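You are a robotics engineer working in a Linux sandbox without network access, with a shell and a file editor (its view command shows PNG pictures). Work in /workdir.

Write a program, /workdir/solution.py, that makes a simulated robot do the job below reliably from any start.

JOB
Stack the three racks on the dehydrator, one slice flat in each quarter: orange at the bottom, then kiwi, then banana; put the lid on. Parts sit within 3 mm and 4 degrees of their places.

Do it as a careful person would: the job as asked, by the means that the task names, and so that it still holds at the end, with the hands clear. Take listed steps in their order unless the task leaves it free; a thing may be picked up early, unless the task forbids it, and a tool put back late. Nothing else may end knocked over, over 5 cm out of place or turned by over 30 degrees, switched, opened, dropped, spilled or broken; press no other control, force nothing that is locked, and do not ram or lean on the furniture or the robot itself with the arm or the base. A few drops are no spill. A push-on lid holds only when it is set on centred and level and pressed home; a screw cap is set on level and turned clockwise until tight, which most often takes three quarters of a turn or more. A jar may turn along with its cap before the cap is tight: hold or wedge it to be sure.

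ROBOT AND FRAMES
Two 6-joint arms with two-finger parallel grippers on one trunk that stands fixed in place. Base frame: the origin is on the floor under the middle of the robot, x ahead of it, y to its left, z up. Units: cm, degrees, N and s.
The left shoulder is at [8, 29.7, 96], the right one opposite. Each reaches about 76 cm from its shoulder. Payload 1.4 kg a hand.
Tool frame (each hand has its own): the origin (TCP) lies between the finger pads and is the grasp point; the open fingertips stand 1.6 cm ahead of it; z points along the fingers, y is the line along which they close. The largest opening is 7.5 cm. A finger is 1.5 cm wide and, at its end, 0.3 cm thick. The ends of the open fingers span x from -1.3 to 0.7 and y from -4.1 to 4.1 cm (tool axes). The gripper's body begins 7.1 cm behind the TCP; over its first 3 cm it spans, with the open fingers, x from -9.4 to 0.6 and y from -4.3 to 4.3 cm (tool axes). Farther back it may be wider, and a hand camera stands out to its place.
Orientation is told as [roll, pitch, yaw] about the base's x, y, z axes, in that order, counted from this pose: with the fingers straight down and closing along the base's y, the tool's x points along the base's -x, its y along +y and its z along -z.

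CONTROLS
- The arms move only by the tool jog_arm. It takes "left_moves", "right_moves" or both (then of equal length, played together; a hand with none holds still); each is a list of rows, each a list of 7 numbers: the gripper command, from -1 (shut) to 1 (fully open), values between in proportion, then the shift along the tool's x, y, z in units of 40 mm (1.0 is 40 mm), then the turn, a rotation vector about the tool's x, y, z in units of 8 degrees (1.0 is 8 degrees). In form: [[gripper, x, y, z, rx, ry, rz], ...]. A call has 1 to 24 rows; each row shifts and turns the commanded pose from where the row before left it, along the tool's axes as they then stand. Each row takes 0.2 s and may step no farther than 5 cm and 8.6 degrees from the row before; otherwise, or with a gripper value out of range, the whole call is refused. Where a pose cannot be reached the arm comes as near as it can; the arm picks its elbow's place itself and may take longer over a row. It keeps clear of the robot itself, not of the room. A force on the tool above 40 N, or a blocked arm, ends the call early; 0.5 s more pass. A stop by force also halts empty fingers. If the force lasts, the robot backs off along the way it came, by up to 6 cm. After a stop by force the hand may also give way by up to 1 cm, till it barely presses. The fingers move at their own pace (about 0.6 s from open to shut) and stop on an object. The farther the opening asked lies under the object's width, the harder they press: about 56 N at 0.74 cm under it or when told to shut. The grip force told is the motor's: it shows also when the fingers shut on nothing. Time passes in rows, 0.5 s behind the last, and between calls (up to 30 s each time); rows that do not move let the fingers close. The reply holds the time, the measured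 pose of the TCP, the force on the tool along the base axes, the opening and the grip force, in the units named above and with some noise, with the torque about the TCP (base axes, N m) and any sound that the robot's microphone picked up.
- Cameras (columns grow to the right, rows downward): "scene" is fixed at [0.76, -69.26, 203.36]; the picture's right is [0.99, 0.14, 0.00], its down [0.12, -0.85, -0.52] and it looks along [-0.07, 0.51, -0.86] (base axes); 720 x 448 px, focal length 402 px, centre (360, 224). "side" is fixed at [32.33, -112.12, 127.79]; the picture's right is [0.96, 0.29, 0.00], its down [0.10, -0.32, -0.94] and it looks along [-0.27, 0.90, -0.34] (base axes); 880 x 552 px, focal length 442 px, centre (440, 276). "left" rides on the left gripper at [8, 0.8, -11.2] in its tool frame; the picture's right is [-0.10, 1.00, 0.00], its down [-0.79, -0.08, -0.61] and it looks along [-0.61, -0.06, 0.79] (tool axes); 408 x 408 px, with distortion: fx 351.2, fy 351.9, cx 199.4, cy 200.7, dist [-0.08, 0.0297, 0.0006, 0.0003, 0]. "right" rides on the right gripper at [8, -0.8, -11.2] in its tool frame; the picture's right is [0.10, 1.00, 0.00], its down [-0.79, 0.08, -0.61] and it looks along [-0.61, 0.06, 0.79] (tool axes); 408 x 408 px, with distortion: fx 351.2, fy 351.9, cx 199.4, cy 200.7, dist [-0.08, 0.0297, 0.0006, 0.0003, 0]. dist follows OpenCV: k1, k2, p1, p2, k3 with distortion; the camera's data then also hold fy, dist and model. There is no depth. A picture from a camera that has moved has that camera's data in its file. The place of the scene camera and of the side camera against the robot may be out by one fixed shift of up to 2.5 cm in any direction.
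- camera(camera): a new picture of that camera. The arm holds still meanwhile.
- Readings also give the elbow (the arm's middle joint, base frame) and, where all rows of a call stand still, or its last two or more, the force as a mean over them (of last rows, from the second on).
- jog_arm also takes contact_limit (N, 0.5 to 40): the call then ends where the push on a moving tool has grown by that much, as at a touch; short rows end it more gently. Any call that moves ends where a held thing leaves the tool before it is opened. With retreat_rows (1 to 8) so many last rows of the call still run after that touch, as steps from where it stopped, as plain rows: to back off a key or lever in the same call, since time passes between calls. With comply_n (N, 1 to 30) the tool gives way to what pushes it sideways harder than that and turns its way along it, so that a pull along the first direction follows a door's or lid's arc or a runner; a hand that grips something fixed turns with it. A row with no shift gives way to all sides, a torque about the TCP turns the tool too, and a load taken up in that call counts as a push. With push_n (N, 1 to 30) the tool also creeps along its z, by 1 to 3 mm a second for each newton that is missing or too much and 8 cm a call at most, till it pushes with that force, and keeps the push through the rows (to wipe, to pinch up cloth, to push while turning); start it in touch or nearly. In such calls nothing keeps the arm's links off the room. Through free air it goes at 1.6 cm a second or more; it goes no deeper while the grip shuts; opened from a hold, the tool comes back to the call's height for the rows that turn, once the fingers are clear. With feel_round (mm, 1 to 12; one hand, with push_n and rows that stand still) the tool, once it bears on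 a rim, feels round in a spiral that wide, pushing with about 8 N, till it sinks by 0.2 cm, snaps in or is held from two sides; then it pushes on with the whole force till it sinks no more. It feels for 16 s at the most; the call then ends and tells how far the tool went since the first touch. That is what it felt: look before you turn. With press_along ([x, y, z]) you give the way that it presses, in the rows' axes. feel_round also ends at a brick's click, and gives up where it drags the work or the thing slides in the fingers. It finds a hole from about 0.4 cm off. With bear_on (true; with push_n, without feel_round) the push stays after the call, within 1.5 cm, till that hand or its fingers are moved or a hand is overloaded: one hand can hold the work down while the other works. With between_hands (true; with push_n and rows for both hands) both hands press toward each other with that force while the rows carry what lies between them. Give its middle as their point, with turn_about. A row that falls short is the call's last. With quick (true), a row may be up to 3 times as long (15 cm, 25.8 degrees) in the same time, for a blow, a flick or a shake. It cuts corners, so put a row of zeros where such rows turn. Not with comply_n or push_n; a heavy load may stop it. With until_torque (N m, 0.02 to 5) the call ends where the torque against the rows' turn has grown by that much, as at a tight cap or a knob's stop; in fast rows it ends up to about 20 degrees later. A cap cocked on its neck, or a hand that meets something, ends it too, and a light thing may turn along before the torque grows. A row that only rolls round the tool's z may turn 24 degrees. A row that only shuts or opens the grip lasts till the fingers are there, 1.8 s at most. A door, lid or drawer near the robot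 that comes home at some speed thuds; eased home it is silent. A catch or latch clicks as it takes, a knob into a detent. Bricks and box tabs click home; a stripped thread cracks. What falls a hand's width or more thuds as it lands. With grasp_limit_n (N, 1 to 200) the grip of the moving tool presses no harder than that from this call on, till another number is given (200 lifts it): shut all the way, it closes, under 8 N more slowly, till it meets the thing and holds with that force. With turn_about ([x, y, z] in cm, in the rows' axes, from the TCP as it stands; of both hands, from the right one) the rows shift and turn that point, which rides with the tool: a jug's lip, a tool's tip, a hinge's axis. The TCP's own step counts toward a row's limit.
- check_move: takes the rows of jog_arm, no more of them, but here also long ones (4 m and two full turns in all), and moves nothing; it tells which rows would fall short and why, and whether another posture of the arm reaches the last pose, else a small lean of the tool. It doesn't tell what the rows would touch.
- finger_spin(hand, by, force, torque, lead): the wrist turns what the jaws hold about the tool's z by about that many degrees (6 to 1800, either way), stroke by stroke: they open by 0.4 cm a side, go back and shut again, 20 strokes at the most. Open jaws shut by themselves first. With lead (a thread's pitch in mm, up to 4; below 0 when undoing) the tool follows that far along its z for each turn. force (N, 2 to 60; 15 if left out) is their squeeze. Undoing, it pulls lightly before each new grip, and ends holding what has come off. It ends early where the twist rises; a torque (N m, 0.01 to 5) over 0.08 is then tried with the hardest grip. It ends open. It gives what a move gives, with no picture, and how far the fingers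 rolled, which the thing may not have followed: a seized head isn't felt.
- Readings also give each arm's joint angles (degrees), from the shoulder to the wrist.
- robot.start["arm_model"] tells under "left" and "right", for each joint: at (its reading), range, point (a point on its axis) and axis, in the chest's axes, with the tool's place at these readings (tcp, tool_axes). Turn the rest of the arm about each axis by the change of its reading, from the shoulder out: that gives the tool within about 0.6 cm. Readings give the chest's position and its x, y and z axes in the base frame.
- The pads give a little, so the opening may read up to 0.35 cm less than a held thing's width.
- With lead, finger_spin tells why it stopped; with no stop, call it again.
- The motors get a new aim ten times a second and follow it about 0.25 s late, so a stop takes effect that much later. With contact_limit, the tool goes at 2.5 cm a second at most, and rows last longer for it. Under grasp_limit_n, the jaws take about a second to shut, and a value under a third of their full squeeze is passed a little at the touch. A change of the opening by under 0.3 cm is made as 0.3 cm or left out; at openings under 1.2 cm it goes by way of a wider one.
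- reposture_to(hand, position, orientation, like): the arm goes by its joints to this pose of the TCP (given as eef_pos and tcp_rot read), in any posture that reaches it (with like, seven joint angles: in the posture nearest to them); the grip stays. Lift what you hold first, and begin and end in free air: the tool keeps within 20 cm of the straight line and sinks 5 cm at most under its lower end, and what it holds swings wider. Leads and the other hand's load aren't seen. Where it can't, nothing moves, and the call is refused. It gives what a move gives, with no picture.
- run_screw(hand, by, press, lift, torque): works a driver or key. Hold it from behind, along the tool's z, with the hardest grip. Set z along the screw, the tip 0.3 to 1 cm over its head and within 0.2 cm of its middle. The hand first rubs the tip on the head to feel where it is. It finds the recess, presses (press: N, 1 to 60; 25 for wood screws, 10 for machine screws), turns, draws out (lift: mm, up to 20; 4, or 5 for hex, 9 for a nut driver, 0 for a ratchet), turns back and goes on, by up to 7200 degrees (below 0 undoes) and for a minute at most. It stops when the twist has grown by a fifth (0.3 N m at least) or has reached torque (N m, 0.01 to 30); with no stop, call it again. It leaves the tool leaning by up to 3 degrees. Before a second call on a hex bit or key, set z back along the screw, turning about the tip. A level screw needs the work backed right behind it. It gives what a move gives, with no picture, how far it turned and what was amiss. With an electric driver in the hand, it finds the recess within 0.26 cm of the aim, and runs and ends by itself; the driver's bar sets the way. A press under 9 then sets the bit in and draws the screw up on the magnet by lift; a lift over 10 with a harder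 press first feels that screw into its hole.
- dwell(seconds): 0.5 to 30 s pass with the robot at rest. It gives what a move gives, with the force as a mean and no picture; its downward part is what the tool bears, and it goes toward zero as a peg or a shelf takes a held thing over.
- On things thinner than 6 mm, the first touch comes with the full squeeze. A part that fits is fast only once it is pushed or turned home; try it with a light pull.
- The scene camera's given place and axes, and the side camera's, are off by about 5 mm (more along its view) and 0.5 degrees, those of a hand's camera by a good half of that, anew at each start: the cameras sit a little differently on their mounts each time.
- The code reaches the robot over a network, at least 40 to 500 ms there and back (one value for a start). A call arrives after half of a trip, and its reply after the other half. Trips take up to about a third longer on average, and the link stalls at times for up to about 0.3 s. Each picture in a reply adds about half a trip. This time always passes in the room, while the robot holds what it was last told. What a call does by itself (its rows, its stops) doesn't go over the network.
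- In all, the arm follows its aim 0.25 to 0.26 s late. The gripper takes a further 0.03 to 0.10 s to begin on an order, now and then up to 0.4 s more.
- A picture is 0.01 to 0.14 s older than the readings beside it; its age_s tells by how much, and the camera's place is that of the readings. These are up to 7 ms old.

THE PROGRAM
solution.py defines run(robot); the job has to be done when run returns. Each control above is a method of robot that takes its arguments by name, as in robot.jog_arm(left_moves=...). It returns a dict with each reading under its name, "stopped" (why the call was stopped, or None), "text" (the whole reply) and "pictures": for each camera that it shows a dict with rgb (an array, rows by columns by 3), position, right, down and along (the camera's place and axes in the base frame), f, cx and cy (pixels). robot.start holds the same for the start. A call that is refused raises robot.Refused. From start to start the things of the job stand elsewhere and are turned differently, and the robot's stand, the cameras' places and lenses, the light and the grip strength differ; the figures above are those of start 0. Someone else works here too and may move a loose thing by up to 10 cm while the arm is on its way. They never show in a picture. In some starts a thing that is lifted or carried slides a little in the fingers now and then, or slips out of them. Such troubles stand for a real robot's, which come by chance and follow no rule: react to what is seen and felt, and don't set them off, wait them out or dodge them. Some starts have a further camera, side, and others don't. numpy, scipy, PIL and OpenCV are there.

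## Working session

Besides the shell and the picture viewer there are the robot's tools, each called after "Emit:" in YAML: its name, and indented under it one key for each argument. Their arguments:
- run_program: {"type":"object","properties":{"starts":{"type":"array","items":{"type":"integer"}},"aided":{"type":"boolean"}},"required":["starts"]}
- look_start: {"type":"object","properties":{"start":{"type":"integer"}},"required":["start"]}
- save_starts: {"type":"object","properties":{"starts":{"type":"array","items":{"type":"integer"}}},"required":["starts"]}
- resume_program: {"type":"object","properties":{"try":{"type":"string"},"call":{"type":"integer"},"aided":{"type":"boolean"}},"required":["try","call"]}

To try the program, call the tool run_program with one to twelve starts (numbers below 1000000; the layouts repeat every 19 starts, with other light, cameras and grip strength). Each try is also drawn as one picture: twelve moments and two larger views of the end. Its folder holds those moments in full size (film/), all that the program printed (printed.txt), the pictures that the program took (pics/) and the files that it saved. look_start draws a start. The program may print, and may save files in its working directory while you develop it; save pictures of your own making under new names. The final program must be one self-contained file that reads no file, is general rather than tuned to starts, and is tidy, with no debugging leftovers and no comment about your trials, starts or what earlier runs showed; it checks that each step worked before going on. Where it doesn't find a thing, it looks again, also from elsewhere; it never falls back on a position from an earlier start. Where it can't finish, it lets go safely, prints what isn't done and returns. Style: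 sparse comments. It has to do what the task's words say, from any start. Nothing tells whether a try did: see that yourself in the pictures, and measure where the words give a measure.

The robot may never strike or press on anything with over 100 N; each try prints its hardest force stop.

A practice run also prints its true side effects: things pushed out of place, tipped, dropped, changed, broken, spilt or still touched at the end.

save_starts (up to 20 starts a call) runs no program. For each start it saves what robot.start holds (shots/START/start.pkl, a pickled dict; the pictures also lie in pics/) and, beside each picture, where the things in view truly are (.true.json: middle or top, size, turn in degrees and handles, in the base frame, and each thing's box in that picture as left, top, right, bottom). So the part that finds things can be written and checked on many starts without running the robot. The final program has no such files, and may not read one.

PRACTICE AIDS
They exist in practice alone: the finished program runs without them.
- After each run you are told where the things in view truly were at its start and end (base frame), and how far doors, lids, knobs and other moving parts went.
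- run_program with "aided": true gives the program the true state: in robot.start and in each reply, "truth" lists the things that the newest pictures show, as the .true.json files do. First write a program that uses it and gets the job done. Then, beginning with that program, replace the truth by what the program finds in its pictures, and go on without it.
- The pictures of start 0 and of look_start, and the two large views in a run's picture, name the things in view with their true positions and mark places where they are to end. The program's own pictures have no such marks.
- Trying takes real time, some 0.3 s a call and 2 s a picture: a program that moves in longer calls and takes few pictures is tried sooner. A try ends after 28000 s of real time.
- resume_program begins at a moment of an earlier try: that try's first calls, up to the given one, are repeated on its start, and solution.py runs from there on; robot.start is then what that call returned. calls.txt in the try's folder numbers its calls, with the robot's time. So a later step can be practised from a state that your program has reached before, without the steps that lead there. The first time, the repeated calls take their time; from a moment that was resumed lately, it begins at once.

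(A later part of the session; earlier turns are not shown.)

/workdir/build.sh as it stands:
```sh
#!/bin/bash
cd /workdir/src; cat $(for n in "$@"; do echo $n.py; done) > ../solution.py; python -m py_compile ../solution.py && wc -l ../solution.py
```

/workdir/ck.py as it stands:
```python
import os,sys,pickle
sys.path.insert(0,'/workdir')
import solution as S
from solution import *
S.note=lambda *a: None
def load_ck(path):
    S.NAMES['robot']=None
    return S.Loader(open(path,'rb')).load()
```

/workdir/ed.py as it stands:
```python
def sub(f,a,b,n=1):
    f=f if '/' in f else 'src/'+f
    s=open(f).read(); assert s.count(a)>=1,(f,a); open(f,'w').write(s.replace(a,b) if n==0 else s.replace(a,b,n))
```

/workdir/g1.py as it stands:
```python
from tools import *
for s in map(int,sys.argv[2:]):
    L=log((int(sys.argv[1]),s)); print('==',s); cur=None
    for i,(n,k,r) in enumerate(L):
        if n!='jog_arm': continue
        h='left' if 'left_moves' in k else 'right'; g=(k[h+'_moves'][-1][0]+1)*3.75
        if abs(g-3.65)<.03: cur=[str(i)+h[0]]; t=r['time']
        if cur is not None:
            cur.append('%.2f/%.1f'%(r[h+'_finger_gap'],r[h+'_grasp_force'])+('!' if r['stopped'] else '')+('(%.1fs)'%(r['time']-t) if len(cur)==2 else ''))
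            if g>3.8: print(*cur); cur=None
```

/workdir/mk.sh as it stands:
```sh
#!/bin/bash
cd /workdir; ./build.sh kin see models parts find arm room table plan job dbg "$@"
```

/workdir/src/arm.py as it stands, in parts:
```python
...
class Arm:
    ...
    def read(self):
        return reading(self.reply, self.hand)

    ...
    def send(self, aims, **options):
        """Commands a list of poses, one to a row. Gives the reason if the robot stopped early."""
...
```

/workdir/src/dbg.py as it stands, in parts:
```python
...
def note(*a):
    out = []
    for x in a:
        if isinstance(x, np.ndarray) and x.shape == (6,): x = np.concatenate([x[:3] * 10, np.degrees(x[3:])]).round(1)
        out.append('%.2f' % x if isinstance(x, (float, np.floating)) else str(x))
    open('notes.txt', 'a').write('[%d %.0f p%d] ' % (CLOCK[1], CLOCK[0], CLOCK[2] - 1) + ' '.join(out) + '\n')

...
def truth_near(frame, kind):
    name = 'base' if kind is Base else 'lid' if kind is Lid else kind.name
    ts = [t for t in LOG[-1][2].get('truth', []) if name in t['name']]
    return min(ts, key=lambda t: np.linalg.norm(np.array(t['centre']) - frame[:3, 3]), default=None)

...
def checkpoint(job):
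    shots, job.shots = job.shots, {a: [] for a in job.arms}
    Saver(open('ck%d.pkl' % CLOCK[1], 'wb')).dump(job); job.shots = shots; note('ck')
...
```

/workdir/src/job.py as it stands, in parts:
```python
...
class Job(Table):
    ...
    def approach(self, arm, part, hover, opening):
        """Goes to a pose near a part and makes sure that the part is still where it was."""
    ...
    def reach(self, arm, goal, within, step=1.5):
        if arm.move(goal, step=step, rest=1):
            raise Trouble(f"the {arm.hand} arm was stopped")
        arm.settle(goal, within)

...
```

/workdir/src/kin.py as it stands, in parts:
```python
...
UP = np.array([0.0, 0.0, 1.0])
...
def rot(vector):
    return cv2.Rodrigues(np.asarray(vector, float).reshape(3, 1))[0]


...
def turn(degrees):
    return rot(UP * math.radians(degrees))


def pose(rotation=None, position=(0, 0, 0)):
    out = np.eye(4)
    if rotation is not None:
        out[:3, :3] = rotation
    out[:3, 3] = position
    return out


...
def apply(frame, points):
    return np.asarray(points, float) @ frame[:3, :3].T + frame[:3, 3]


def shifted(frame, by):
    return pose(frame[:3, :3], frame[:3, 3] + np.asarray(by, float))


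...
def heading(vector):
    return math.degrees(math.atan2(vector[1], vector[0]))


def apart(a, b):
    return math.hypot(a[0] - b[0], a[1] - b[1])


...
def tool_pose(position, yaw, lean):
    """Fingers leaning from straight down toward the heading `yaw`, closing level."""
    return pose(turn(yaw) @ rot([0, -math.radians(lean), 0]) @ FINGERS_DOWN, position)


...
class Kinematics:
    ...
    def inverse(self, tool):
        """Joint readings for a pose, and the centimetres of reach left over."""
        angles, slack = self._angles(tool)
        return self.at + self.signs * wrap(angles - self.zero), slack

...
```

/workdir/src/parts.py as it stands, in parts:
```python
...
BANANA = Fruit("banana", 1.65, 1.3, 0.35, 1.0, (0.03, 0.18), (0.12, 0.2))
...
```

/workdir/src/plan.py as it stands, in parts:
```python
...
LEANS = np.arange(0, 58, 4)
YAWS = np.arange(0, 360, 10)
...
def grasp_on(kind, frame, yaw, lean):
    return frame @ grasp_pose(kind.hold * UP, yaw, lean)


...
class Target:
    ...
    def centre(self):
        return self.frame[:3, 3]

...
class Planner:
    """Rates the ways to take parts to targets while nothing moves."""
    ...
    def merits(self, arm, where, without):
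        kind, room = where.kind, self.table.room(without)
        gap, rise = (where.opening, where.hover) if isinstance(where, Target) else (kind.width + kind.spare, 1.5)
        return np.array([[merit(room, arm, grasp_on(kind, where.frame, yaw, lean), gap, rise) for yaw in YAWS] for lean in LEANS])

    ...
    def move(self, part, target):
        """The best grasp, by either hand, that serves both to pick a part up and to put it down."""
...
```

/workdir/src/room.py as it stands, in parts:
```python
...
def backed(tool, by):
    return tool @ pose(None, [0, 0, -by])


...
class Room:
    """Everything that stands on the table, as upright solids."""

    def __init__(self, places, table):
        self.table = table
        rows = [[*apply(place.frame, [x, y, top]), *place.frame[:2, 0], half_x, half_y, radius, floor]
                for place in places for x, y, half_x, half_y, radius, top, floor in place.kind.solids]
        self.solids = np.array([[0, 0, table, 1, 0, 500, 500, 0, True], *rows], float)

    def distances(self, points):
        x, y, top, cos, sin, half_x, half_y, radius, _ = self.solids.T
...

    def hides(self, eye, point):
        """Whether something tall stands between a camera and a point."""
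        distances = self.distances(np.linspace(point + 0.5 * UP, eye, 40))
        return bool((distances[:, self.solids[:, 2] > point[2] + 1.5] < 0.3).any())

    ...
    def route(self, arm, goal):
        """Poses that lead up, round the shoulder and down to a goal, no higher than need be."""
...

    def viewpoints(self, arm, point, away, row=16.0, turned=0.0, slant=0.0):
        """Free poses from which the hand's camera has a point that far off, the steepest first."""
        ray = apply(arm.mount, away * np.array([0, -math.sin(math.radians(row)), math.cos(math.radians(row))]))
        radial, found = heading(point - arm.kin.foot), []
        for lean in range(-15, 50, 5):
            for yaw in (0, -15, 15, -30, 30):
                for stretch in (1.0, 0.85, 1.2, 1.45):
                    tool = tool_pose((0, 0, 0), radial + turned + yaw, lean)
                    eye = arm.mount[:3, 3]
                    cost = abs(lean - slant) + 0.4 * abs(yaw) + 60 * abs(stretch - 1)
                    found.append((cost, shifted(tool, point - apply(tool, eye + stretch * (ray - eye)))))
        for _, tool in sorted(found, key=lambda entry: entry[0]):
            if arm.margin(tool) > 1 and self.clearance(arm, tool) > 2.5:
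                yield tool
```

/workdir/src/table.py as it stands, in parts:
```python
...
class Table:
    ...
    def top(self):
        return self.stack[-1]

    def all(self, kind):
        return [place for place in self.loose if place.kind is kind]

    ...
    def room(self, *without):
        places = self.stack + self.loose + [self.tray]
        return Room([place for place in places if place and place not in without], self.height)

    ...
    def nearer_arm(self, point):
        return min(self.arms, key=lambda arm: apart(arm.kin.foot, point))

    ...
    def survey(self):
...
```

View /workdir/start0/pics/000_side.png

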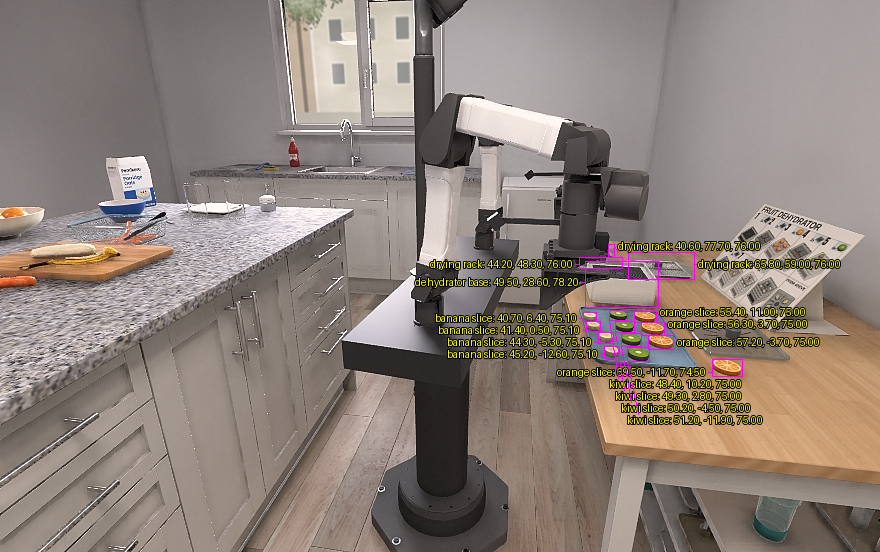

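```bash
cd /workdir && python g1.py 16 2 9 15 16 | cut -c1-150; grep -h BAN runs/01[345]_*/notes.txt | tr -d "'" | cut -c1-330
```

```text
== 2
270l 3.70/0.0 3.10/1.1(1.4s) 3.10/0.5 3.10/1.3 3.10/1.4 3.10/1.1 3.10/1.0 3.10/1.2 3.89/0.1
289l 3.70/0.2 2.62/6.7(2.1s) 2.33/5.3 2.33/5.1 2.33/5.0 2.33/5.0 2.33/5.3 2.33/4.7 2.33/5.1 2.33/5.4 3.94/0.1
316l 3.70/0.1 3.02/1.9(1.4s) 3.02/0.9 3.02/1.8 3.02/1.0 3.02/1.2 3.02/1.2 3.91/0.0
340l 3.70/0.1 3.12/0.8(1.5s) 0.00/0.0! 1.51/0.1 7.49/0.0
356l 3.70/0.1 3.12/0.5(1.4s) 3.12/1.2 3.12/0.7 3.12/1.0 3.12/0.4 3.12/0.5 3.12/1.1 3.12/1.0 3.91/0.0
452l 3.70/0.0 2.78/3.6(1.8s) 2.76/3.5 2.76/3.6 2.74/2.9 2.76/3.2 2.76/3.8 2.76/4.0 2.76/3.2 2.76/4.2 2.76/4.3 2.76/3.9 3.86/0.0
== 9
291l 3.69/0.1 3.11/0.8(1.6s) 3.11/0.5 3.11/0.8 3.11/0.7 3.11/1.0 3.91/0.1
305l 3.61/0.0 2.89/2.9(1.5s) 2.87/2.2 2.86/2.3 2.86/3.0 2.86/2.3 2.86/2.6 2.86/2.6 2.86/2.1 3.86/0.2
323l 3.67/0.1 3.08/1.1(1.6s) 3.08/0.4 3.08/0.8 3.08/1.1 3.08/1.4 3.08/0.9 3.08/1.6 3.87/0.0
346l 3.68/0.1 3.09/0.5(1.8s) 3.09/0.7 3.09/0.5 3.09/0.5 3.09/0.7 3.09/0.6 3.90/0.1
== 15
275l 3.69/0.1 3.12/0.4(1.6s) 3.12/1.3 3.12/1.4 3.12/0.7 3.12/1.0 3.12/1.6 3.12/0.8 3.93/0.0
292l 3.64/0.0 2.91/3.4(1.5s) 2.89/2.6 2.89/2.3 2.89/2.9 2.89/2.7 2.89/2.8 3.90/0.0
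308l 3.69/0.0 3.02/1.4(1.7s) 3.02/1.5 3.02/1.8 3.02/1.6 3.02/1.0 3.02/1.3 3.02/1.6 3.93/0.0
324l 3.61/0.0 2.89/3.5(1.5s) 2.89/3.1 2.89/2.4 2.89/2.6 2.89/3.0 2.89/2.9 3.87/0.0
== 16
292l 3.69/0.0 2.85/9.3(1.8s) 2.74/3.2 2.74/3.7 2.74/3.3 2.74/3.5 2.74/3.9 2.74/3.5 3.91/0.0
314l 3.69/0.1 2.74/3.5(2.1s) 2.74/3.9 2.74/4.0 2.74/3.2 2.74/3.5 2.74/3.2 2.74/4.5 2.74/3.6 3.91/0.1
341l 3.69/0.1 3.00/9.3(1.8s) 3.04/1.2 3.04/1.7 3.04/1.1 3.04/0.9 3.04/1.4 3.04/1.4 3.91/0.1
361l 3.69/0.1 2.93/11.1(1.9s) 2.62/4.8 2.62/4.6 2.62/5.1 2.62/4.9 2.62/4.6 2.62/4.6 2.62/4.8 2.62/4.8 3.91/0.1
379l 3.65/0.1 2.89/1.8(1.6s) 2.89/1.9 2.89/2.6 2.89/1.5 2.89/2.2 2.89/2.0 2.89/1.6 2.89/1.7 2.89/2.9 3.88/0.1
[107 217 p26] BAN 0 left 3.66 [(3.69/0.0, 3.12/1.5, 3.12/0.6), (3.61/0.1, 2.96/1.1, 2.96/2.1), (3.67/0.0, 2.99/1.4, 2.99/1.8), (3.69/0.2, 3.12/1.3, 3.12/0.6), (3.61/0.0, 3.04/1.1, 3.04/0.9), (3.64/0.0, 3.04/0.9, 3.04/0.6), (3.64/0.0, 3.07/0.9, 3.07/0.7), (3.67/0.0, 3.09/1.0, 3.09/0.8), (3.69/0.2, 3.02/1.1, 3.02/1.7), (3.61/0.0, 
[161 296 p29] BAN 1 left 3.74 [(3.72/0.1, 3.04/1.3, 3.04/1.8), (3.72/0.1, 2.78/3.9, 2.78/4.0), (3.77/0.1, 3.09/0.4, 3.09/0.3), (3.80/0.1, 2.81/2.7, 2.81/3.2), (3.72/0.0, 3.04/0.9, 3.04/1.0), (3.72/0.0, 3.04/1.3, 3.04/0.9), (3.74/0.0, 2.78/3.2, 2.78/3.5), (3.77/0.1, 2.76/13.0, 2.55/5.4), (3.74/0.0, 2.78/1.6, 2.78/2.1), (3.80/0.1,
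[217 391 p32] BAN 2 right 3.82 [(3.82/0.0, 2.99/2.2, 2.96/2.4), (3.77/0.0, 2.60/7.6, 2.13/1.9), (3.82/0.0, 2.63/0.6, 2.24/5.4), (3.82/0.1, 2.31/3.4, 2.31/3.7), (3.82/0.0, 2.63/0.8, 2.16/1.7), (3.77/0.0, 2.52/1.2, 2.52/2.0), (3.82/0.1, 2.63/0.4, 2.18/5.6), (3.82/0.0, 2.29/5.8, 2.24/5.1), (3.82/0.0, 2.55/0.8, 2.55/1.1), (3.85/0.0,
[271 473 p35] BAN 3 right 3.90 [(3.77/0.0, 3.07/1.2, 3.09/0.9), (3.90/0.1, 3.02/0.9, 3.02/1.5), (3.90/0.1, 2.78/0.3, 2.63/4.7), (3.93/0.0, 2.94/1.0, 2.94/0.9), (3.95/0.1, 3.04/0.6, 2.34/0.9), (3.87/0.1, 2.70/0.7, 2.70/1.2), (3.90/0.1, 2.70/0.6, 2.70/1.2), (3.90/0.0, 2.73/0.1, 2.73/0.1), (3.93/0.0, 2.65/0.9, 2.65/1.0), (3.85/0.0,
[120 214 p29] BAN 0 left 3.66 [(3.70/0.2, 3.12/0.4, 3.12/1.1), (3.63/0.1, 3.04/1.6, 3.04/1.5), (3.65/0.1, 3.06/1.2, 3.06/1.3), (3.67/0.0, 3.10/1.6, 3.08/1.0), (3.69/0.0, 3.00/1.8, 3.00/1.7), (3.61/0.0, 3.02/1.4, 3.02/1.2), (3.63/0.1, 3.06/1.0, 3.06/1.4), (3.67/0.1, 2.98/1.0, 2.98/1.9), (3.69/0.0, 3.10/0.4, 3.10/0.8), (3.70/0.0, 
[176 293 p32] BAN 1 right 3.74 [(3.70/0.0, 3.02/1.3, 3.04/1.4), (3.74/0.2, 2.81/3.9, 2.81/3.7), (3.70/0.0, 3.14/1.2, 3.14/0.6), (3.72/0.1, 3.14/0.8, 3.14/0.5), (3.74/0.0, 3.06/1.2, 3.06/1.1), (3.76/0.2, 2.75/5.0, 2.75/4.8), (3.74/0.0, 3.15/0.5, 2.72/5.4), (3.72/0.0, 3.14/0.7, 3.14/1.2), (3.72/0.0, 3.06/0.8, 3.06/1.0), (3.76/0.2,
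[230 362 p35] BAN 2 right 3.82 [(3.86/0.0, 2.91/2.3, 2.91/2.6), (3.82/0.1, 2.93/5.5, 2.87/2.9), (3.76/0.1, 3.10/1.3, 3.10/1.6), (3.78/0.0, 2.75/4.7, 2.74/4.7), (3.84/0.0, 2.94/4.8, 2.91/2.8), (3.80/0.0, 3.12/0.6, 3.12/1.1), (3.82/0.0, 2.93/5.4, 2.89/2.9), (3.78/0.0, 2.74/5.2, 2.74/5.4), (3.84/0.0, 2.91/3.1, 2.89/2.8), (3.78/0.0,
[284 430 p38] BAN 3 right 3.90 [(3.80/0.1, 3.12/1.1, 3.12/1.0), (3.91/0.0, 2.94/6.8, 2.87/3.2), (3.88/0.1, 3.00/1.7, 3.00/1.3), (3.90/0.0, 2.74/15.2, 2.62/5.6), (3.91/0.1, 3.04/0.5, 3.04/0.8), (3.93/0.1, 3.06/0.4, 3.06/0.7), (3.86/0.1, 2.98/1.0, 2.98/0.8), (3.88/0.0, 3.00/1.0, 3.00/1.4), (3.90/0.1, 2.93/1.2, 2.93/1.4), (3.93/0.1
[118 192 p29] BAN 0 right 3.66 [(3.70/0.2, 3.10/1.0, 3.10/0.3), (3.60/0.1, 3.04/1.3, 3.04/1.1), (3.63/0.0, 3.04/0.8, 3.07/1.2), (3.66/0.1, 3.00/1.9, 3.00/1.6), (3.70/0.1, 3.10/0.9, 3.10/0.9), (3.70/0.1, 3.04/1.0, 3.04/1.3), (3.63/0.0, 3.04/0.9, 3.04/1.1), (3.66/0.0, 3.07/1.1, 3.07/0.5), (3.66/0.0, 3.10/1.1, 3.10/0.9), (3.70/0.1,
[172 257 p32] BAN 1 right 3.74 [(3.70/0.1, 3.00/0.6, 3.00/1.3), (3.70/0.0, 3.04/1.5, 3.04/1.1), (3.73/0.0, 3.14/0.4, 2.74/4.3), (3.73/0.0, 3.14/0.6, 2.71/4.1), (3.73/0.0, 3.04/0.9, 3.04/1.1), (3.73/0.0, 3.07/0.8, 3.07/1.3), (3.76/0.0, 2.77/14.2, 2.48/3.7), (3.76/0.1, 2.48/7.1, 2.44/5.1), (3.73/0.0, 2.84/0.4, 2.84/0.8), (3.76/0.1
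[229 323 p35] BAN 2 right 3.82 [(3.70/0.1, 3.14/0.9, 3.14/1.5), (3.83/0.0, 2.90/3.5, 2.87/3.4), (3.80/0.1, 2.90/5.8, 2.84/3.0), (3.83/0.2, 2.74/3.9, 2.77/3.8), (3.86/0.0, 3.00/1.7, 3.00/1.2), (3.80/0.0, 2.87/3.3, 2.87/3.1), (3.86/0.1, 3.00/1.9, 3.00/1.6), (3.80/0.0, 2.84/2.7, 2.87/3.2), (3.86/0.1, 2.87/5.7, 2.81/3.6), (3.83/0.0,
[285 392 p38] BAN 3 right 3.90 [(3.76/0.1, 2.77/5.7, 2.44/5.5), (3.93/0.1, 2.77/1.4, 2.77/1.5), (3.86/0.0, 2.71/2.2, 2.71/1.9), (3.89/0.0, 2.74/1.8, 2.74/1.6), (3.93/0.0, 2.74/1.2, 2.77/1.4), (3.86/0.1, 2.71/1.2, 2.71/1.3), (3.89/0.1, 2.71/1.5, 2.74/1.2), (3.93/0.1, 2.74/1.2, 2.74/1.0), (3.86/0.1, 2.97/0.8, 2.97/1.4), (3.86/0.0,
```

```bash
cd /workdir && grep -h "GRIP b" runs/017_*/notes.txt | cut -d' ' -f6- | sort -k2 | cut -c1-200
```

```text
r 3.14 2.82 3.12>2.70/3.7! up77.4 3.12>2.70/3.7! 3.12>2.81/0.0 3.12>2.81/0.1 3.12>2.81/0.1 3.12>2.81/0.1
l 3.14 2.82 3.12>2.71/4.7 up77.3 3.12>2.71/5.6 3.12>2.71/4.7 3.12>2.71/5.4! 3.12>2.71/5.3 3.12>2.81/0.3
l 3.14 2.82 3.13>2.65/7.1 up77.3 3.13>2.74/2.7! 3.13>2.57/4.1! 3.19>2.81/2.2! 3.11>2.56/4.7! 3.13>2.66/2.8!
l 3.20 2.88 3.24>2.71/4.8 up77.4 3.24>2.71/4.5 3.24>2.71/4.3 3.24>2.71/4.5 3.24>2.71/4.6 3.24>2.71/4.3
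l 3.20 2.88 3.27>2.74/3.7 up77.2 3.23>2.93/0.0 3.23>2.93/0.0 3.23>2.93/0.1 3.23>2.93/0.0 3.23>2.93/0.1
l 3.20 2.88 3.29>2.83/4.0! up77.3 3.24>2.86/1.5! 3.17>2.88/1.0! 3.22>2.92/0.0 3.22>2.92/0.0 3.22>2.92/0.1
l 3.27 2.95 3.29>2.93/2.0! up77.2 3.26>2.81/3.9 3.31>2.84/3.7! 3.26>2.83/3.6 3.22>2.81/4.3 3.29>2.93/2.7!
l 3.27 2.95 3.31>2.93/1.7! up77.2 3.23>2.77/3.3 3.31>2.85/1.3! 3.27>2.81/1.9! 3.31>2.93/1.0! 3.23>2.85/3.6!
l 3.27 2.95 3.31>2.93/2.8! up77.4 3.24>2.90/0.0 3.31>2.90/0.0 3.31>2.90/0.0 3.31>2.90/0.1 3.31>2.90/0.1
l 3.65 2.92 3.60>2.78/4.1! up77.3 3.67>2.93/2.5! 3.62>2.78/3.5! 3.67>2.93/2.1! 3.62>2.88/2.8! 3.67>2.93/2.3!
r 3.65 2.92 3.61>2.89/2.9! up77.4 3.69>2.93/2.1! 3.61>2.89/0.0! 3.69>2.89/0.3 3.69>2.89/0.2 3.69>2.89/0.3
l 3.65 2.92 3.67>2.92/2.4! up77.3 3.62>2.83/3.1! 3.64>2.84/3.2! 3.64>2.75/4.0 3.65>2.84/2.5! 3.65>2.74/3.9!
```

```bash
cd /workdir && cat > p1.py <<'E'
from ed import sub
sub('room','''        self.solids = np.array([[0, 0, table, 1, 0, 500, 500, 0, True], *rows], float)''','''        self.solids = np.array([[0, 0, table, 1, 0, 500, 500, 0, True], self.STAND, *rows], float)''')
sub('room','''    """Everything that stands on the table, as upright solids."""
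''','''    """The table, all that stands on it and the plate that bears the arms, as upright solids."""

    STAND = [0, 0, 89, 1, 0, 15.3, 45, 0, False]
''')
sub('room','''        ray = apply(arm.mount, away * np.array([0, -math.sin(math.radians(row)), math.cos(math.radians(row))]))
        radial, found = heading(point - arm.kin.foot), []
        for lean in range(-15, 50, 5):
            for yaw in (0, -15, 15, -30, 30):
                for stretch in (1.0, 0.85, 1.2, 1.45):
                    tool = tool_pose((0, 0, 0), radial + turned + yaw, lean)
                    eye = arm.mount[:3, 3]
                    cost = abs(lean - slant) + 0.4 * abs(yaw) + 60 * abs(stretch - 1)
                    found.append((cost, shifted(tool, point - apply(tool, eye + stretch * (ray - eye)))))
''','''        ray = arm.mount[:3, :3] @ rot([math.radians(10), 0, 0]) @ UP
        radial, found = heading(point - arm.kin.foot), []
        for lean, yaw, roll in itertools.product(range(-15, 60, 5), (0, -15, 15, -30, 30), (0, -90, 90)):
            tool = tool_pose((0, 0, 0), radial + turned + yaw, lean) @ pose(turn(roll))
            flat = math.degrees(math.acos(-tool[2, :3] @ ray))
            cost = abs(flat - 28 - slant) + 3 * max(flat - 55, 0) + 0.4 * abs(yaw) + 0.3 * abs(roll)
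            found += [(cost + 60 * abs(stretch - 1), shifted(tool, point - apply(tool, arm.mount[:3, 3] + stretch * away * ray)))
                      for stretch in (1.0, 0.85, 1.2, 1.45)]
''')
sub('room','away, row=16.0, turned=0.0','away, turned=0.0')
sub('room','''    def hides(self, eye, point):
        """Whether something tall stands between a camera and a point."""''','''    def hides(self, eye, point, margin=0.3):
        """Whether something tall stands between a camera and a point."""''')
sub('room','+ 1.5] < 0.3).any())','+ 1.5] < margin).any())')
import re
for f in ('table','job'):
    s=open(f'src/{f}.py').read().replace(' row=10,',''); open(f'src/{f}.py','w').write(s)
E
cat ed.py; python p1.py
cat > src/exp12.py <<'E'

def EXP(job):
    job.survey(); checkpoint(job)
    rng = np.random.default_rng(1)
    def g(o, f):
        arm.opening = o
        s = arm.send([arm.aim] * 2, **({'grasp_limit_n': f} if f else {}))
        return '%.2f/%.1f%s' % (arm.gap, arm.reply[arm.hand + '_grasp_force'], '!' if s else '')
    fruit = BANANA
    for (pre, ask), part in zip(((3.6, 0), (3.65, 3.0), (3.65, 2.85), (3.45, 2.95)), sorted(job.all(fruit), key=lambda p: -p.centre[1])):
        arm = job.nearer_arm(part.centre + [0, 6, 0])
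        m = Planner(job).merits(arm, part, part) - abs(LEANS - 12)[:, None] / 30
        i, j = np.unravel_index(m.argmax(), m.shape); yaw, lean = YAWS[j], LEANS[i]
        try: job.approach(arm, part, backed(grasp_on(fruit, part.frame, yaw, lean), 6), fruit.width + 1.1)
        except Trouble as t: note('TROUBLE', t); continue
        goal = grasp_on(fruit, part.likely, yaw, lean)
        job.reach(arm, backed(goal, 1.8), 0.2); job.reach(arm, goal, 0.12, step=0.6)
        out = []
        for n in range(14):
            a = g(pre, 200); b = g(ask, 1.0); c = g(ask, None); out.append(a[:4] + '>' + b + ('>' + c if c[:4] != b[:4] else ''))
            if n == 0:
                s = arm.move(shifted(goal, 6 * UP), shifted(goal, 2 * UP), step=3, rest=1)
                out.append('up%s%s' % ('!' if s else '', truth_near(part.frame, fruit)['centre'][2]))
                arm.move(shifted(goal, 0.1 * UP), step=0.8, rest=1)
            g(fruit.width + 0.6, None)
            arm.opening = 4.4; arm.move(goal @ pose(None, [0, rng.uniform(-.25, .25), 0]), rest=1, grasp_limit_n=200)
        note('GRIP', fruit.name[0], arm.hand[0], pre, ask, *out)
        arm.move(backed(goal, 4))
E
./mk.sh exp12
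```

```text
def sub(f,a,b,n=1):
    f=f if '/' in f else 'src/'+f
    s=open(f).read(); assert s.count(a)>=1,(f,a); open(f,'w').write(s.replace(a,b) if n==0 else s.replace(a,b,n))
2019 ../solution.pyTraceback (most recent call last):
  File "/workdir/p1.py", line 2, in <module>
    sub('room','''        self.solids = np.array([[0, 0, table, 1, 0, 500, 500, 0, True], *rows], float)''','''        self.solids = np.array([[0, 0, table, 1, 0, 500, 500, 0, True], self.STAND, *rows], float)''')
    ~~~^^^^^^^^^^^^^^^^^^^^^^^^^^^^^^^^^^^^^^^^^^^^^^^^^^^^^^^^^^^^^^^^^^^^^^^^^^^^^^^^^^^^^^^^^^^^^^^^^^^^^^^^^^^^^^^^^^^^^^^^^^^^^^^^^^^^^^^^^^^^^^^^^^^^^^^^^^^^^^^^^^^^^^^^^^^^^^^^^^^^^^^^^^^^^^^^^^^^^^^^^^^^^^
  File "/workdir/ed.py", line 3, in sub
    s=open(f).read(); assert s.count(a)>=1,(f,a); open(f,'w').write(s.replace(a,b) if n==0 else s.replace(a,b,n))
      ~~~~^^^
FileNotFoundError: [Errno 2] No such file or directory: 'src/room'
```

```bash
cd /workdir && sed -i "s|f=f if '/' in f else 'src/'+f|f=f if '/' in f else 'src/'+f+('' if f.endswith('.py') else '.py')|" ed.py && python p1.py && ./mk.sh exp12 && ls runs/017_start2/*.pkl && python - <<'E'
from ck import *
import glob,time
job=load_ck(glob.glob('runs/017_start2/ck*.pkl')[0])
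for arm in job.arms:
  for away, turned, slant in ((27, 0, 0), (22, 35, 10), (30, -35, 20), (20, 0, 25), (32, 15, 0), (25, -15, 30)):
    t0=time.time(); p=job.top.centre; t=next(job.room().viewpoints(arm,p,away,turned=turned,slant=slant)); e=apply(t,arm.mount[:3,3])
    print(arm.hand,arm.kin.inverse(t)[0].round(),np.linalg.norm(e-p).round(1),round(math.degrees(math.atan2(apart(e,p),e[2]-p[2]))),round(time.time()-t0,2), len(job.room().route(arm,t)))
E
```

```text
2020 ../solution.py
runs/017_start2/ck55.pkl
runs/017_start2/log.pkl
runs/017_start2/meas.pkl
left [-19.  14.  98.  68.  90.  -1.] 27.0 28 0.01 6
left [-17.  10. 113.  49.  96.  36.] 22.0 38 0.01 12
left [-36.  -9. 122.  55.  74. -50.] 30.0 48 0.01 11
left [-19.  -2. 134.  23.  90.  -0.] 20.0 53 0.01 9
left [-19.   8.  96.  77.  90.  15.] 32.0 28 0.01 8
left [-26. -13. 135.  34.  81. -20.] 25.0 53 0.01 9
right [ 66.  58.  56.  16.  90. -90.] 27.0 53 0.1 22
right [ 64.  60.  53.  18.  84. -95.] 26.4 53 0.15 23
right [ 73.  55.  56.  22. 110. -72.] 30.0 53 0.04 21
right [ 65.  53.  62.  15.  89. -91.] 29.0 53 0.09 22
right [63. 60. 35. 46. 78. 76.] 32.0 50 0.09 22
right [ 72.  68.  38.  26. 106. -76.] 25.0 53 0.02 23
```

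Emit:
run_program:
  starts: [13,2,16,4,8,9]
  aided: true

```text
start 13: the program ran to its end; ended at 84 s after 47 calls; force stops 0; side effects: none; picture: runs/020_start13/film.png
truly, at the start (base frame, cm): dehydrator base middle [40.8, 37.3, 78.2], turned -99.0 degrees; drying rack middle [41.0, 58.1, 76.0], turned -92.0 degrees; orange slice middle [46.7, 19.7, 75.0], turned 85.0 degrees; orange slice middle [46.1, 12.3, 75.0], turned 135.0 degrees; orange slice middle [45.4, 4.9, 75.0], turned -175.0 degrees; orange slice middle [46.2, -3.6, 75.0], turned -155.0 degrees; drying rack middle [63.2, 63.6, 76.0], turned -99.0 degrees; kiwi slice middle [39.7, 20.3, 75.0], turned 85.0 degrees; kiwi slice middle [39.1, 12.9, 75.0], turned 135.0 degrees; kiwi slice middle [38.5, 5.6, 75.0], turned -175.0 degrees; kiwi slice middle [37.8, -1.8, 75.0], turned -125.0 degrees; drying rack middle [43.6, 78.7, 76.0], turned -94.0 degrees; banana slice middle [33.8, 20.8, 75.1], turned 85.0 degrees; banana slice middle [33.1, 13.4, 75.1], turned 135.0 degrees; banana slice middle [32.5, 6.1, 75.1], turned -175.0 degrees; banana slice middle [31.9, -1.3, 75.1], turned -125.0 degrees
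truly, at the end (base frame, cm): dehydrator base middle [40.8, 37.3, 78.2], turned -99.0 degrees; drying rack middle [41.0, 58.1, 76.0], turned -92.0 degrees; orange slice middle [46.7, 19.7, 75.0], turned 85.0 degrees; orange slice middle [46.1, 12.3, 75.0], turned 135.0 degrees; orange slice middle [45.4, 4.9, 75.0], turned -175.0 degrees; orange slice middle [46.2, -3.6, 75.0], turned -155.0 degrees; drying rack middle [63.2, 63.6, 76.0], turned -99.0 degrees; kiwi slice middle [39.7, 20.3, 75.0], turned 85.0 degrees; kiwi slice middle [39.1, 12.9, 75.0], turned 135.0 degrees; kiwi slice middle [38.5, 5.6, 75.0], turned -175.0 degrees; kiwi slice middle [37.8, -1.8, 75.0], turned -125.0 degrees; drying rack middle [43.6, 78.7, 76.0], turned -94.0 degrees; banana slice middle [33.8, 20.8, 75.1], turned 85.0 degrees; banana slice middle [33.1, 13.4, 75.1], turned 135.0 degrees; banana slice middle [32.5, 6.1, 75.1], turned -175.0 degrees; banana slice middle [31.9, -1.3, 75.1], turned -125.0 degrees
gave up the right camera cannot measure the dehydrator

start 2: the program ran to its end; ended at 494 s after 370 calls; force stops 0; side effects: none; picture: runs/020_start2/film.png
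truly, at the start (base frame, cm): dehydrator base middle [38.4, 40.6, 78.2], turned -48.0 degrees; drying rack middle [21.3, 57.2, 76.0], turned -62.0 degrees; orange slice middle [50.5, 27.2, 75.0], turned 122.0 degrees; orange slice middle [54.4, 20.9, 75.0], turned 172.0 degrees; orange slice middle [58.3, 14.6, 75.0], turned -138.0 degrees; orange slice middle [62.1, 8.3, 75.0], turned -88.0 degrees; drying rack middle [40.4, 68.1, 76.0], turned 39.0 degrees; kiwi slice middle [44.6, 23.5, 75.0], turned 122.0 degrees; kiwi slice middle [48.4, 17.2, 75.0], turned 172.0 degrees; kiwi slice middle [52.3, 10.9, 75.0], turned -138.0 degrees; kiwi slice middle [56.2, 4.6, 75.0], turned -88.0 degrees; drying rack middle [10.2, 79.5, 76.0], turned 106.0 degrees; banana slice middle [39.4, 20.4, 75.1], turned 122.0 degrees; banana slice middle [43.3, 14.1, 75.1], turned 172.0 degrees; banana slice middle [47.2, 7.8, 75.1], turned -138.0 degrees; banana slice middle [51.1, 1.5, 75.1], turned -88.0 degrees
truly, at the end (base frame, cm): dehydrator base middle [38.4, 40.6, 78.2], turned -48.0 degrees; drying rack middle [21.3, 57.2, 76.0], turned -62.0 degrees; orange slice middle [50.5, 27.2, 75.0], turned 122.0 degrees; orange slice middle [54.4, 20.9, 75.0], turned 172.0 degrees; orange slice middle [58.3, 14.6, 75.0], turned -138.0 degrees; orange slice middle [62.1, 8.3, 75.0], turned -88.0 degrees; drying rack middle [40.4, 68.1, 76.0], turned 39.0 degrees; kiwi slice middle [44.6, 23.5, 75.0], turned 122.0 degrees; kiwi slice middle [48.4, 17.2, 75.0], turned 172.0 degrees; kiwi slice middle [52.3, 10.9, 75.0], turned -138.0 degrees; kiwi slice middle [56.2, 4.6, 75.0], turned -88.0 degrees; drying rack middle [10.2, 79.5, 76.0], turned 106.0 degrees; banana slice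 middle [39.4, 20.3, 75.1], turned 126.0 degrees; banana slice middle [43.6, 14.1, 75.1], turned 171.0 degrees; banana slice middle [47.0, 7.6, 75.1], turned -137.0 degrees; banana slice middle [51.3, 1.1, 75.1], turned -89.0 degrees

start 16: the program ran to its end; ended at 544 s after 372 calls; force stops 0; side effects: dry banana2 broken; dry banana4 broken; picture: runs/020_start16/film.png
truly, at the start (base frame, cm): dehydrator base middle [49.5, 29.9, 78.2], turned 88.0 degrees; drying rack middle [47.9, 50.4, 76.0], turned -90.0 degrees; orange slice middle [56.0, 14.1, 75.0], turned 92.0 degrees; orange slice middle [56.2, 6.8, 75.0], turned 142.0 degrees; orange slice middle [56.4, -0.6, 75.0], turned -168.0 degrees; orange slice middle [56.7, -8.0, 75.0], turned -118.0 degrees; drying rack middle [69.6, 56.5, 76.0], turned -86.0 degrees; kiwi slice middle [49.0, 13.9, 75.0], turned 92.0 degrees; kiwi slice middle [49.2, 6.5, 75.0], turned 142.0 degrees; kiwi slice middle [49.4, -0.9, 75.0], turned -168.0 degrees; kiwi slice middle [49.7, -8.3, 75.0], turned -118.0 degrees; drying rack middle [48.3, 75.8, 76.0], turned -87.0 degrees; banana slice middle [40.9, 12.5, 75.1], turned -148.0 degrees; banana slice middle [43.2, 6.3, 75.1], turned 142.0 degrees; banana slice middle [43.4, -1.1, 75.1], turned -168.0 degrees; banana slice middle [43.4, -6.2, 75.1], turned 176.0 degrees
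truly, at the end (base frame, cm): dehydrator base middle [49.5, 29.9, 78.2], turned 88.0 degrees; drying rack middle [47.9, 50.4, 76.0], turned -90.0 degrees; orange slice middle [56.0, 14.2, 75.0], turned 92.0 degrees; orange slice middle [56.2, 6.8, 75.0], turned 142.0 degrees; orange slice middle [56.4, -0.6, 75.0], turned -168.0 degrees; orange slice middle [56.7, -8.0, 75.0], turned -118.0 degrees; drying rack middle [69.6, 56.5, 76.0], turned -86.0 degrees; kiwi slice middle [49.0, 13.9, 75.0], turned 92.0 degrees; kiwi slice middle [49.2, 6.5, 75.0], turned 142.0 degrees; kiwi slice middle [49.4, -0.9, 75.0], turned -168.0 degrees; kiwi slice middle [49.7, -8.3, 75.0], turned -118.0 degrees; drying rack middle [48.3, 75.8, 76.0], turned -87.0 degrees; banana slice middle [41.2, 12.5, 75.1], turned -146.0 degrees; banana slice middle [43.1, 6.3, 75.1], turned 136.0 degrees; banana slice middle [43.9, -1.3, 75.1], turned -168.0 degrees; banana slice middle [43.6, -5.9, 75.1], turned -174.0 degrees

start 4: the program ran to its end; ended at 440 s after 293 calls; force stops 0; side effects: none; picture: runs/020_start4/film.png
truly, at the start (base frame, cm): dehydrator base middle [49.3, 18.4, 78.2], turned -115.0 degrees; drying rack middle [57.2, 41.3, 76.0], turned -120.0 degrees; orange slice middle [43.7, 2.5, 75.0], turned 58.0 degrees; orange slice middle [39.8, -3.8, 75.0], turned 108.0 degrees; orange slice middle [35.9, -10.1, 75.0], turned 158.0 degrees; orange slice middle [32.0, -16.4, 75.0], turned -152.0 degrees; drying rack middle [77.0, 28.9, 76.0], turned 140.0 degrees; kiwi slice middle [37.7, 6.2, 75.0], turned 58.0 degrees; kiwi slice middle [33.8, -0.1, 75.0], turned 108.0 degrees; kiwi slice middle [29.9, -6.4, 75.0], turned 158.0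 degrees; kiwi slice middle [26.1, -12.7, 75.0], turned -152.0 degrees; drying rack middle [75.2, 57.7, 76.0], turned -53.0 degrees; banana slice middle [30.7, 9.6, 75.1], turned -147.0 degrees; banana slice middle [28.7, 3.1, 75.1], turned 108.0 degrees; banana slice middle [24.8, -3.2, 75.1], turned 158.0 degrees; banana slice middle [21.0, -9.5, 75.1], turned -152.0 degrees
truly, at the end (base frame, cm): dehydrator base middle [49.3, 18.4, 78.2], turned -115.0 degrees; drying rack middle [57.2, 41.3, 76.0], turned -120.0 degrees; orange slice middle [39.8, -3.8, 75.0], turned 108.0 degrees; orange slice middle [35.9, -10.1, 75.0], turned 158.0 degrees; orange slice middle [32.0, -16.4, 75.0], turned -152.0 degrees; drying rack middle [77.0, 28.9, 76.0], turned 140.0 degrees; kiwi slice middle [37.7, 6.2, 75.0], turned 58.0 degrees; kiwi slice middle [33.8, -0.1, 75.0], turned 108.0 degrees; kiwi slice middle [29.9, -6.4, 75.0], turned 158.0 degrees; kiwi slice middle [26.1, -12.7, 75.0], turned -152.0 degrees; drying rack middle [75.2, 57.7, 76.0], turned -53.0 degrees; banana slice middle [30.6, 9.6, 75.1], turned -149.0 degrees; banana slice middle [28.6, 3.2, 75.1], turned 110.0 degrees; banana slice middle [25.2, -3.4, 75.1], turned 159.0 degrees; banana slice middle [21.0, -9.5, 75.1], turned -152.0 degrees; dehydrator lid middle [55.9, -28.3, 75.9], turned 133.0 degrees

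start 8: the program ran to its end; ended at 564 s after 364 calls; force stops 0; side effects: none; picture: runs/020_start8/film.png
truly, at the start (base frame, cm): dehydrator base middle [40.3, 38.2, 78.2], turned -96.0 degrees; drying rack middle [42.1, 60.9, 76.0], turned -106.0 degrees; orange slice middle [47.8, 19.5, 75.0], turned 83.0 degrees; orange slice middle [46.9, 12.2, 75.0], turned 133.0 degrees; orange slice middle [46.0, 4.9, 75.0], turned -177.0 degrees; orange slice middle [45.1, -2.5, 75.0], turned -127.0 degrees; drying rack middle [64.8, 57.6, 76.0], turned -105.0 degrees; kiwi slice middle [40.8, 20.4, 75.0], turned 83.0 degrees; kiwi slice middle [39.9, 13.1, 75.0], turned 133.0 degrees; kiwi slice middle [39.0, 5.7, 75.0], turned -177.0 degrees; kiwi slice middle [38.1, -1.6, 75.0], turned -127.0 degrees; drying rack middle [52.8, 88.7, 76.0], turned 146.0 degrees; banana slice middle [34.9, 21.1, 75.1], turned 83.0 degrees; banana slice middle [34.0, 13.8, 75.1], turned 133.0 degrees; banana slice middle [31.2, 8.8, 75.1], turned -100.0 degrees; banana slice middle [32.2, -0.9, 75.1], turned -127.0 degrees
truly, at the end (base frame, cm): dehydrator base middle [40.3, 38.2, 78.2], turned -96.0 degrees; drying rack middle [42.1, 60.9, 76.0], turned -106.0 degrees; orange slice middle [47.8, 19.5, 75.0], turned 83.0 degrees; orange slice middle [46.9, 12.2, 75.0], turned 133.0 degrees; orange slice middle [46.0, 4.9, 75.0], turned -177.0 degrees; orange slice middle [45.1, -2.5, 75.0], turned -127.0 degrees; drying rack middle [64.8, 57.6, 76.0], turned -105.0 degrees; kiwi slice middle [40.8, 20.4, 75.0], turned 83.0 degrees; kiwi slice middle [39.9, 13.1, 75.0], turned 133.0 degrees; kiwi slice middle [39.0, 5.7, 75.0], turned -177.0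 degrees; kiwi slice middle [38.1, -1.6, 75.0], turned -127.0 degrees; drying rack middle [52.8, 88.7, 76.0], turned 146.0 degrees; banana slice middle [34.9, 21.3, 75.1], turned 85.0 degrees; banana slice middle [34.1, 14.0, 75.1], turned 133.0 degrees; banana slice middle [31.6, 8.7, 75.1], turned -98.0 degrees; banana slice middle [32.3, -1.0, 75.1], turned -129.0 degrees

start 9: the program ran to its end; ended at 578 s after 366 calls; force stops 0; side effects: dry banana4 broken; picture: runs/020_start9/film.png
truly, at the start (base frame, cm): dehydrator base middle [40.5, 39.8, 78.2], turned -90.0 degrees; drying rack middle [43.2, 60.3, 76.0], turned -98.0 degrees; orange slice middle [46.3, 20.5, 75.0], turned 79.0 degrees; orange slice middle [44.9, 13.2, 75.0], turned 129.0 degrees; orange slice middle [43.6, 5.9, 75.0], turned 179.0 degrees; orange slice middle [42.2, -1.3, 75.0], turned -131.0 degrees; drying rack middle [64.8, 63.0, 76.0], turned -98.0 degrees; kiwi slice middle [39.4, 21.8, 75.0], turned 79.0 degrees; kiwi slice middle [38.1, 14.5, 75.0], turned 129.0 degrees; kiwi slice middle [36.7, 7.2, 75.0], turned 179.0 degrees; kiwi slice middle [35.3, -0.1, 75.0], turned -131.0 degrees; drying rack middle [45.1, 81.2, 76.0], turned -99.0 degrees; banana slice middle [33.5, 22.9, 75.1], turned 79.0 degrees; banana slice middle [32.2, 15.6, 75.1], turned 129.0 degrees; banana slice middle [30.8, 8.3, 75.1], turned 179.0 degrees; banana slice middle [29.4, 1.0, 75.1], turned -131.0 degrees
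truly, at the end (base frame, cm): dehydrator base middle [40.5, 39.8, 78.2], turned -90.0 degrees; drying rack middle [43.2, 60.3, 76.0], turned -98.0 degrees; orange slice middle [44.9, 13.2, 75.0], turned 129.0 degrees; orange slice middle [43.6, 5.9, 75.0], turned 179.0 degrees; orange slice middle [42.2, -1.3, 75.0], turned -131.0 degrees; drying rack middle [64.8, 63.0, 76.0], turned -98.0 degrees; kiwi slice middle [39.4, 21.8, 75.0], turned 79.0 degrees; kiwi slice middle [38.1, 14.5, 75.0], turned 129.0 degrees; kiwi slice middle [36.7, 7.2, 75.0], turned 179.0 degrees; kiwi slice middle [35.3, -0.1, 75.0], turned -131.0 degrees; drying rack middle [45.1, 81.2, 76.0], turned -99.0 degrees; banana slice middle [33.4, 23.0, 75.1], turned 78.0 degrees; banana slice middle [32.2, 15.6, 75.1], turned 130.0 degrees; banana slice middle [30.9, 8.3, 75.1], turned 179.0 degrees; banana slice middle [29.6, 1.0, 75.1], turned -127.0 degrees; dehydrator lid middle [65.5, 7.8, 75.9], turned 176.0 degrees
```

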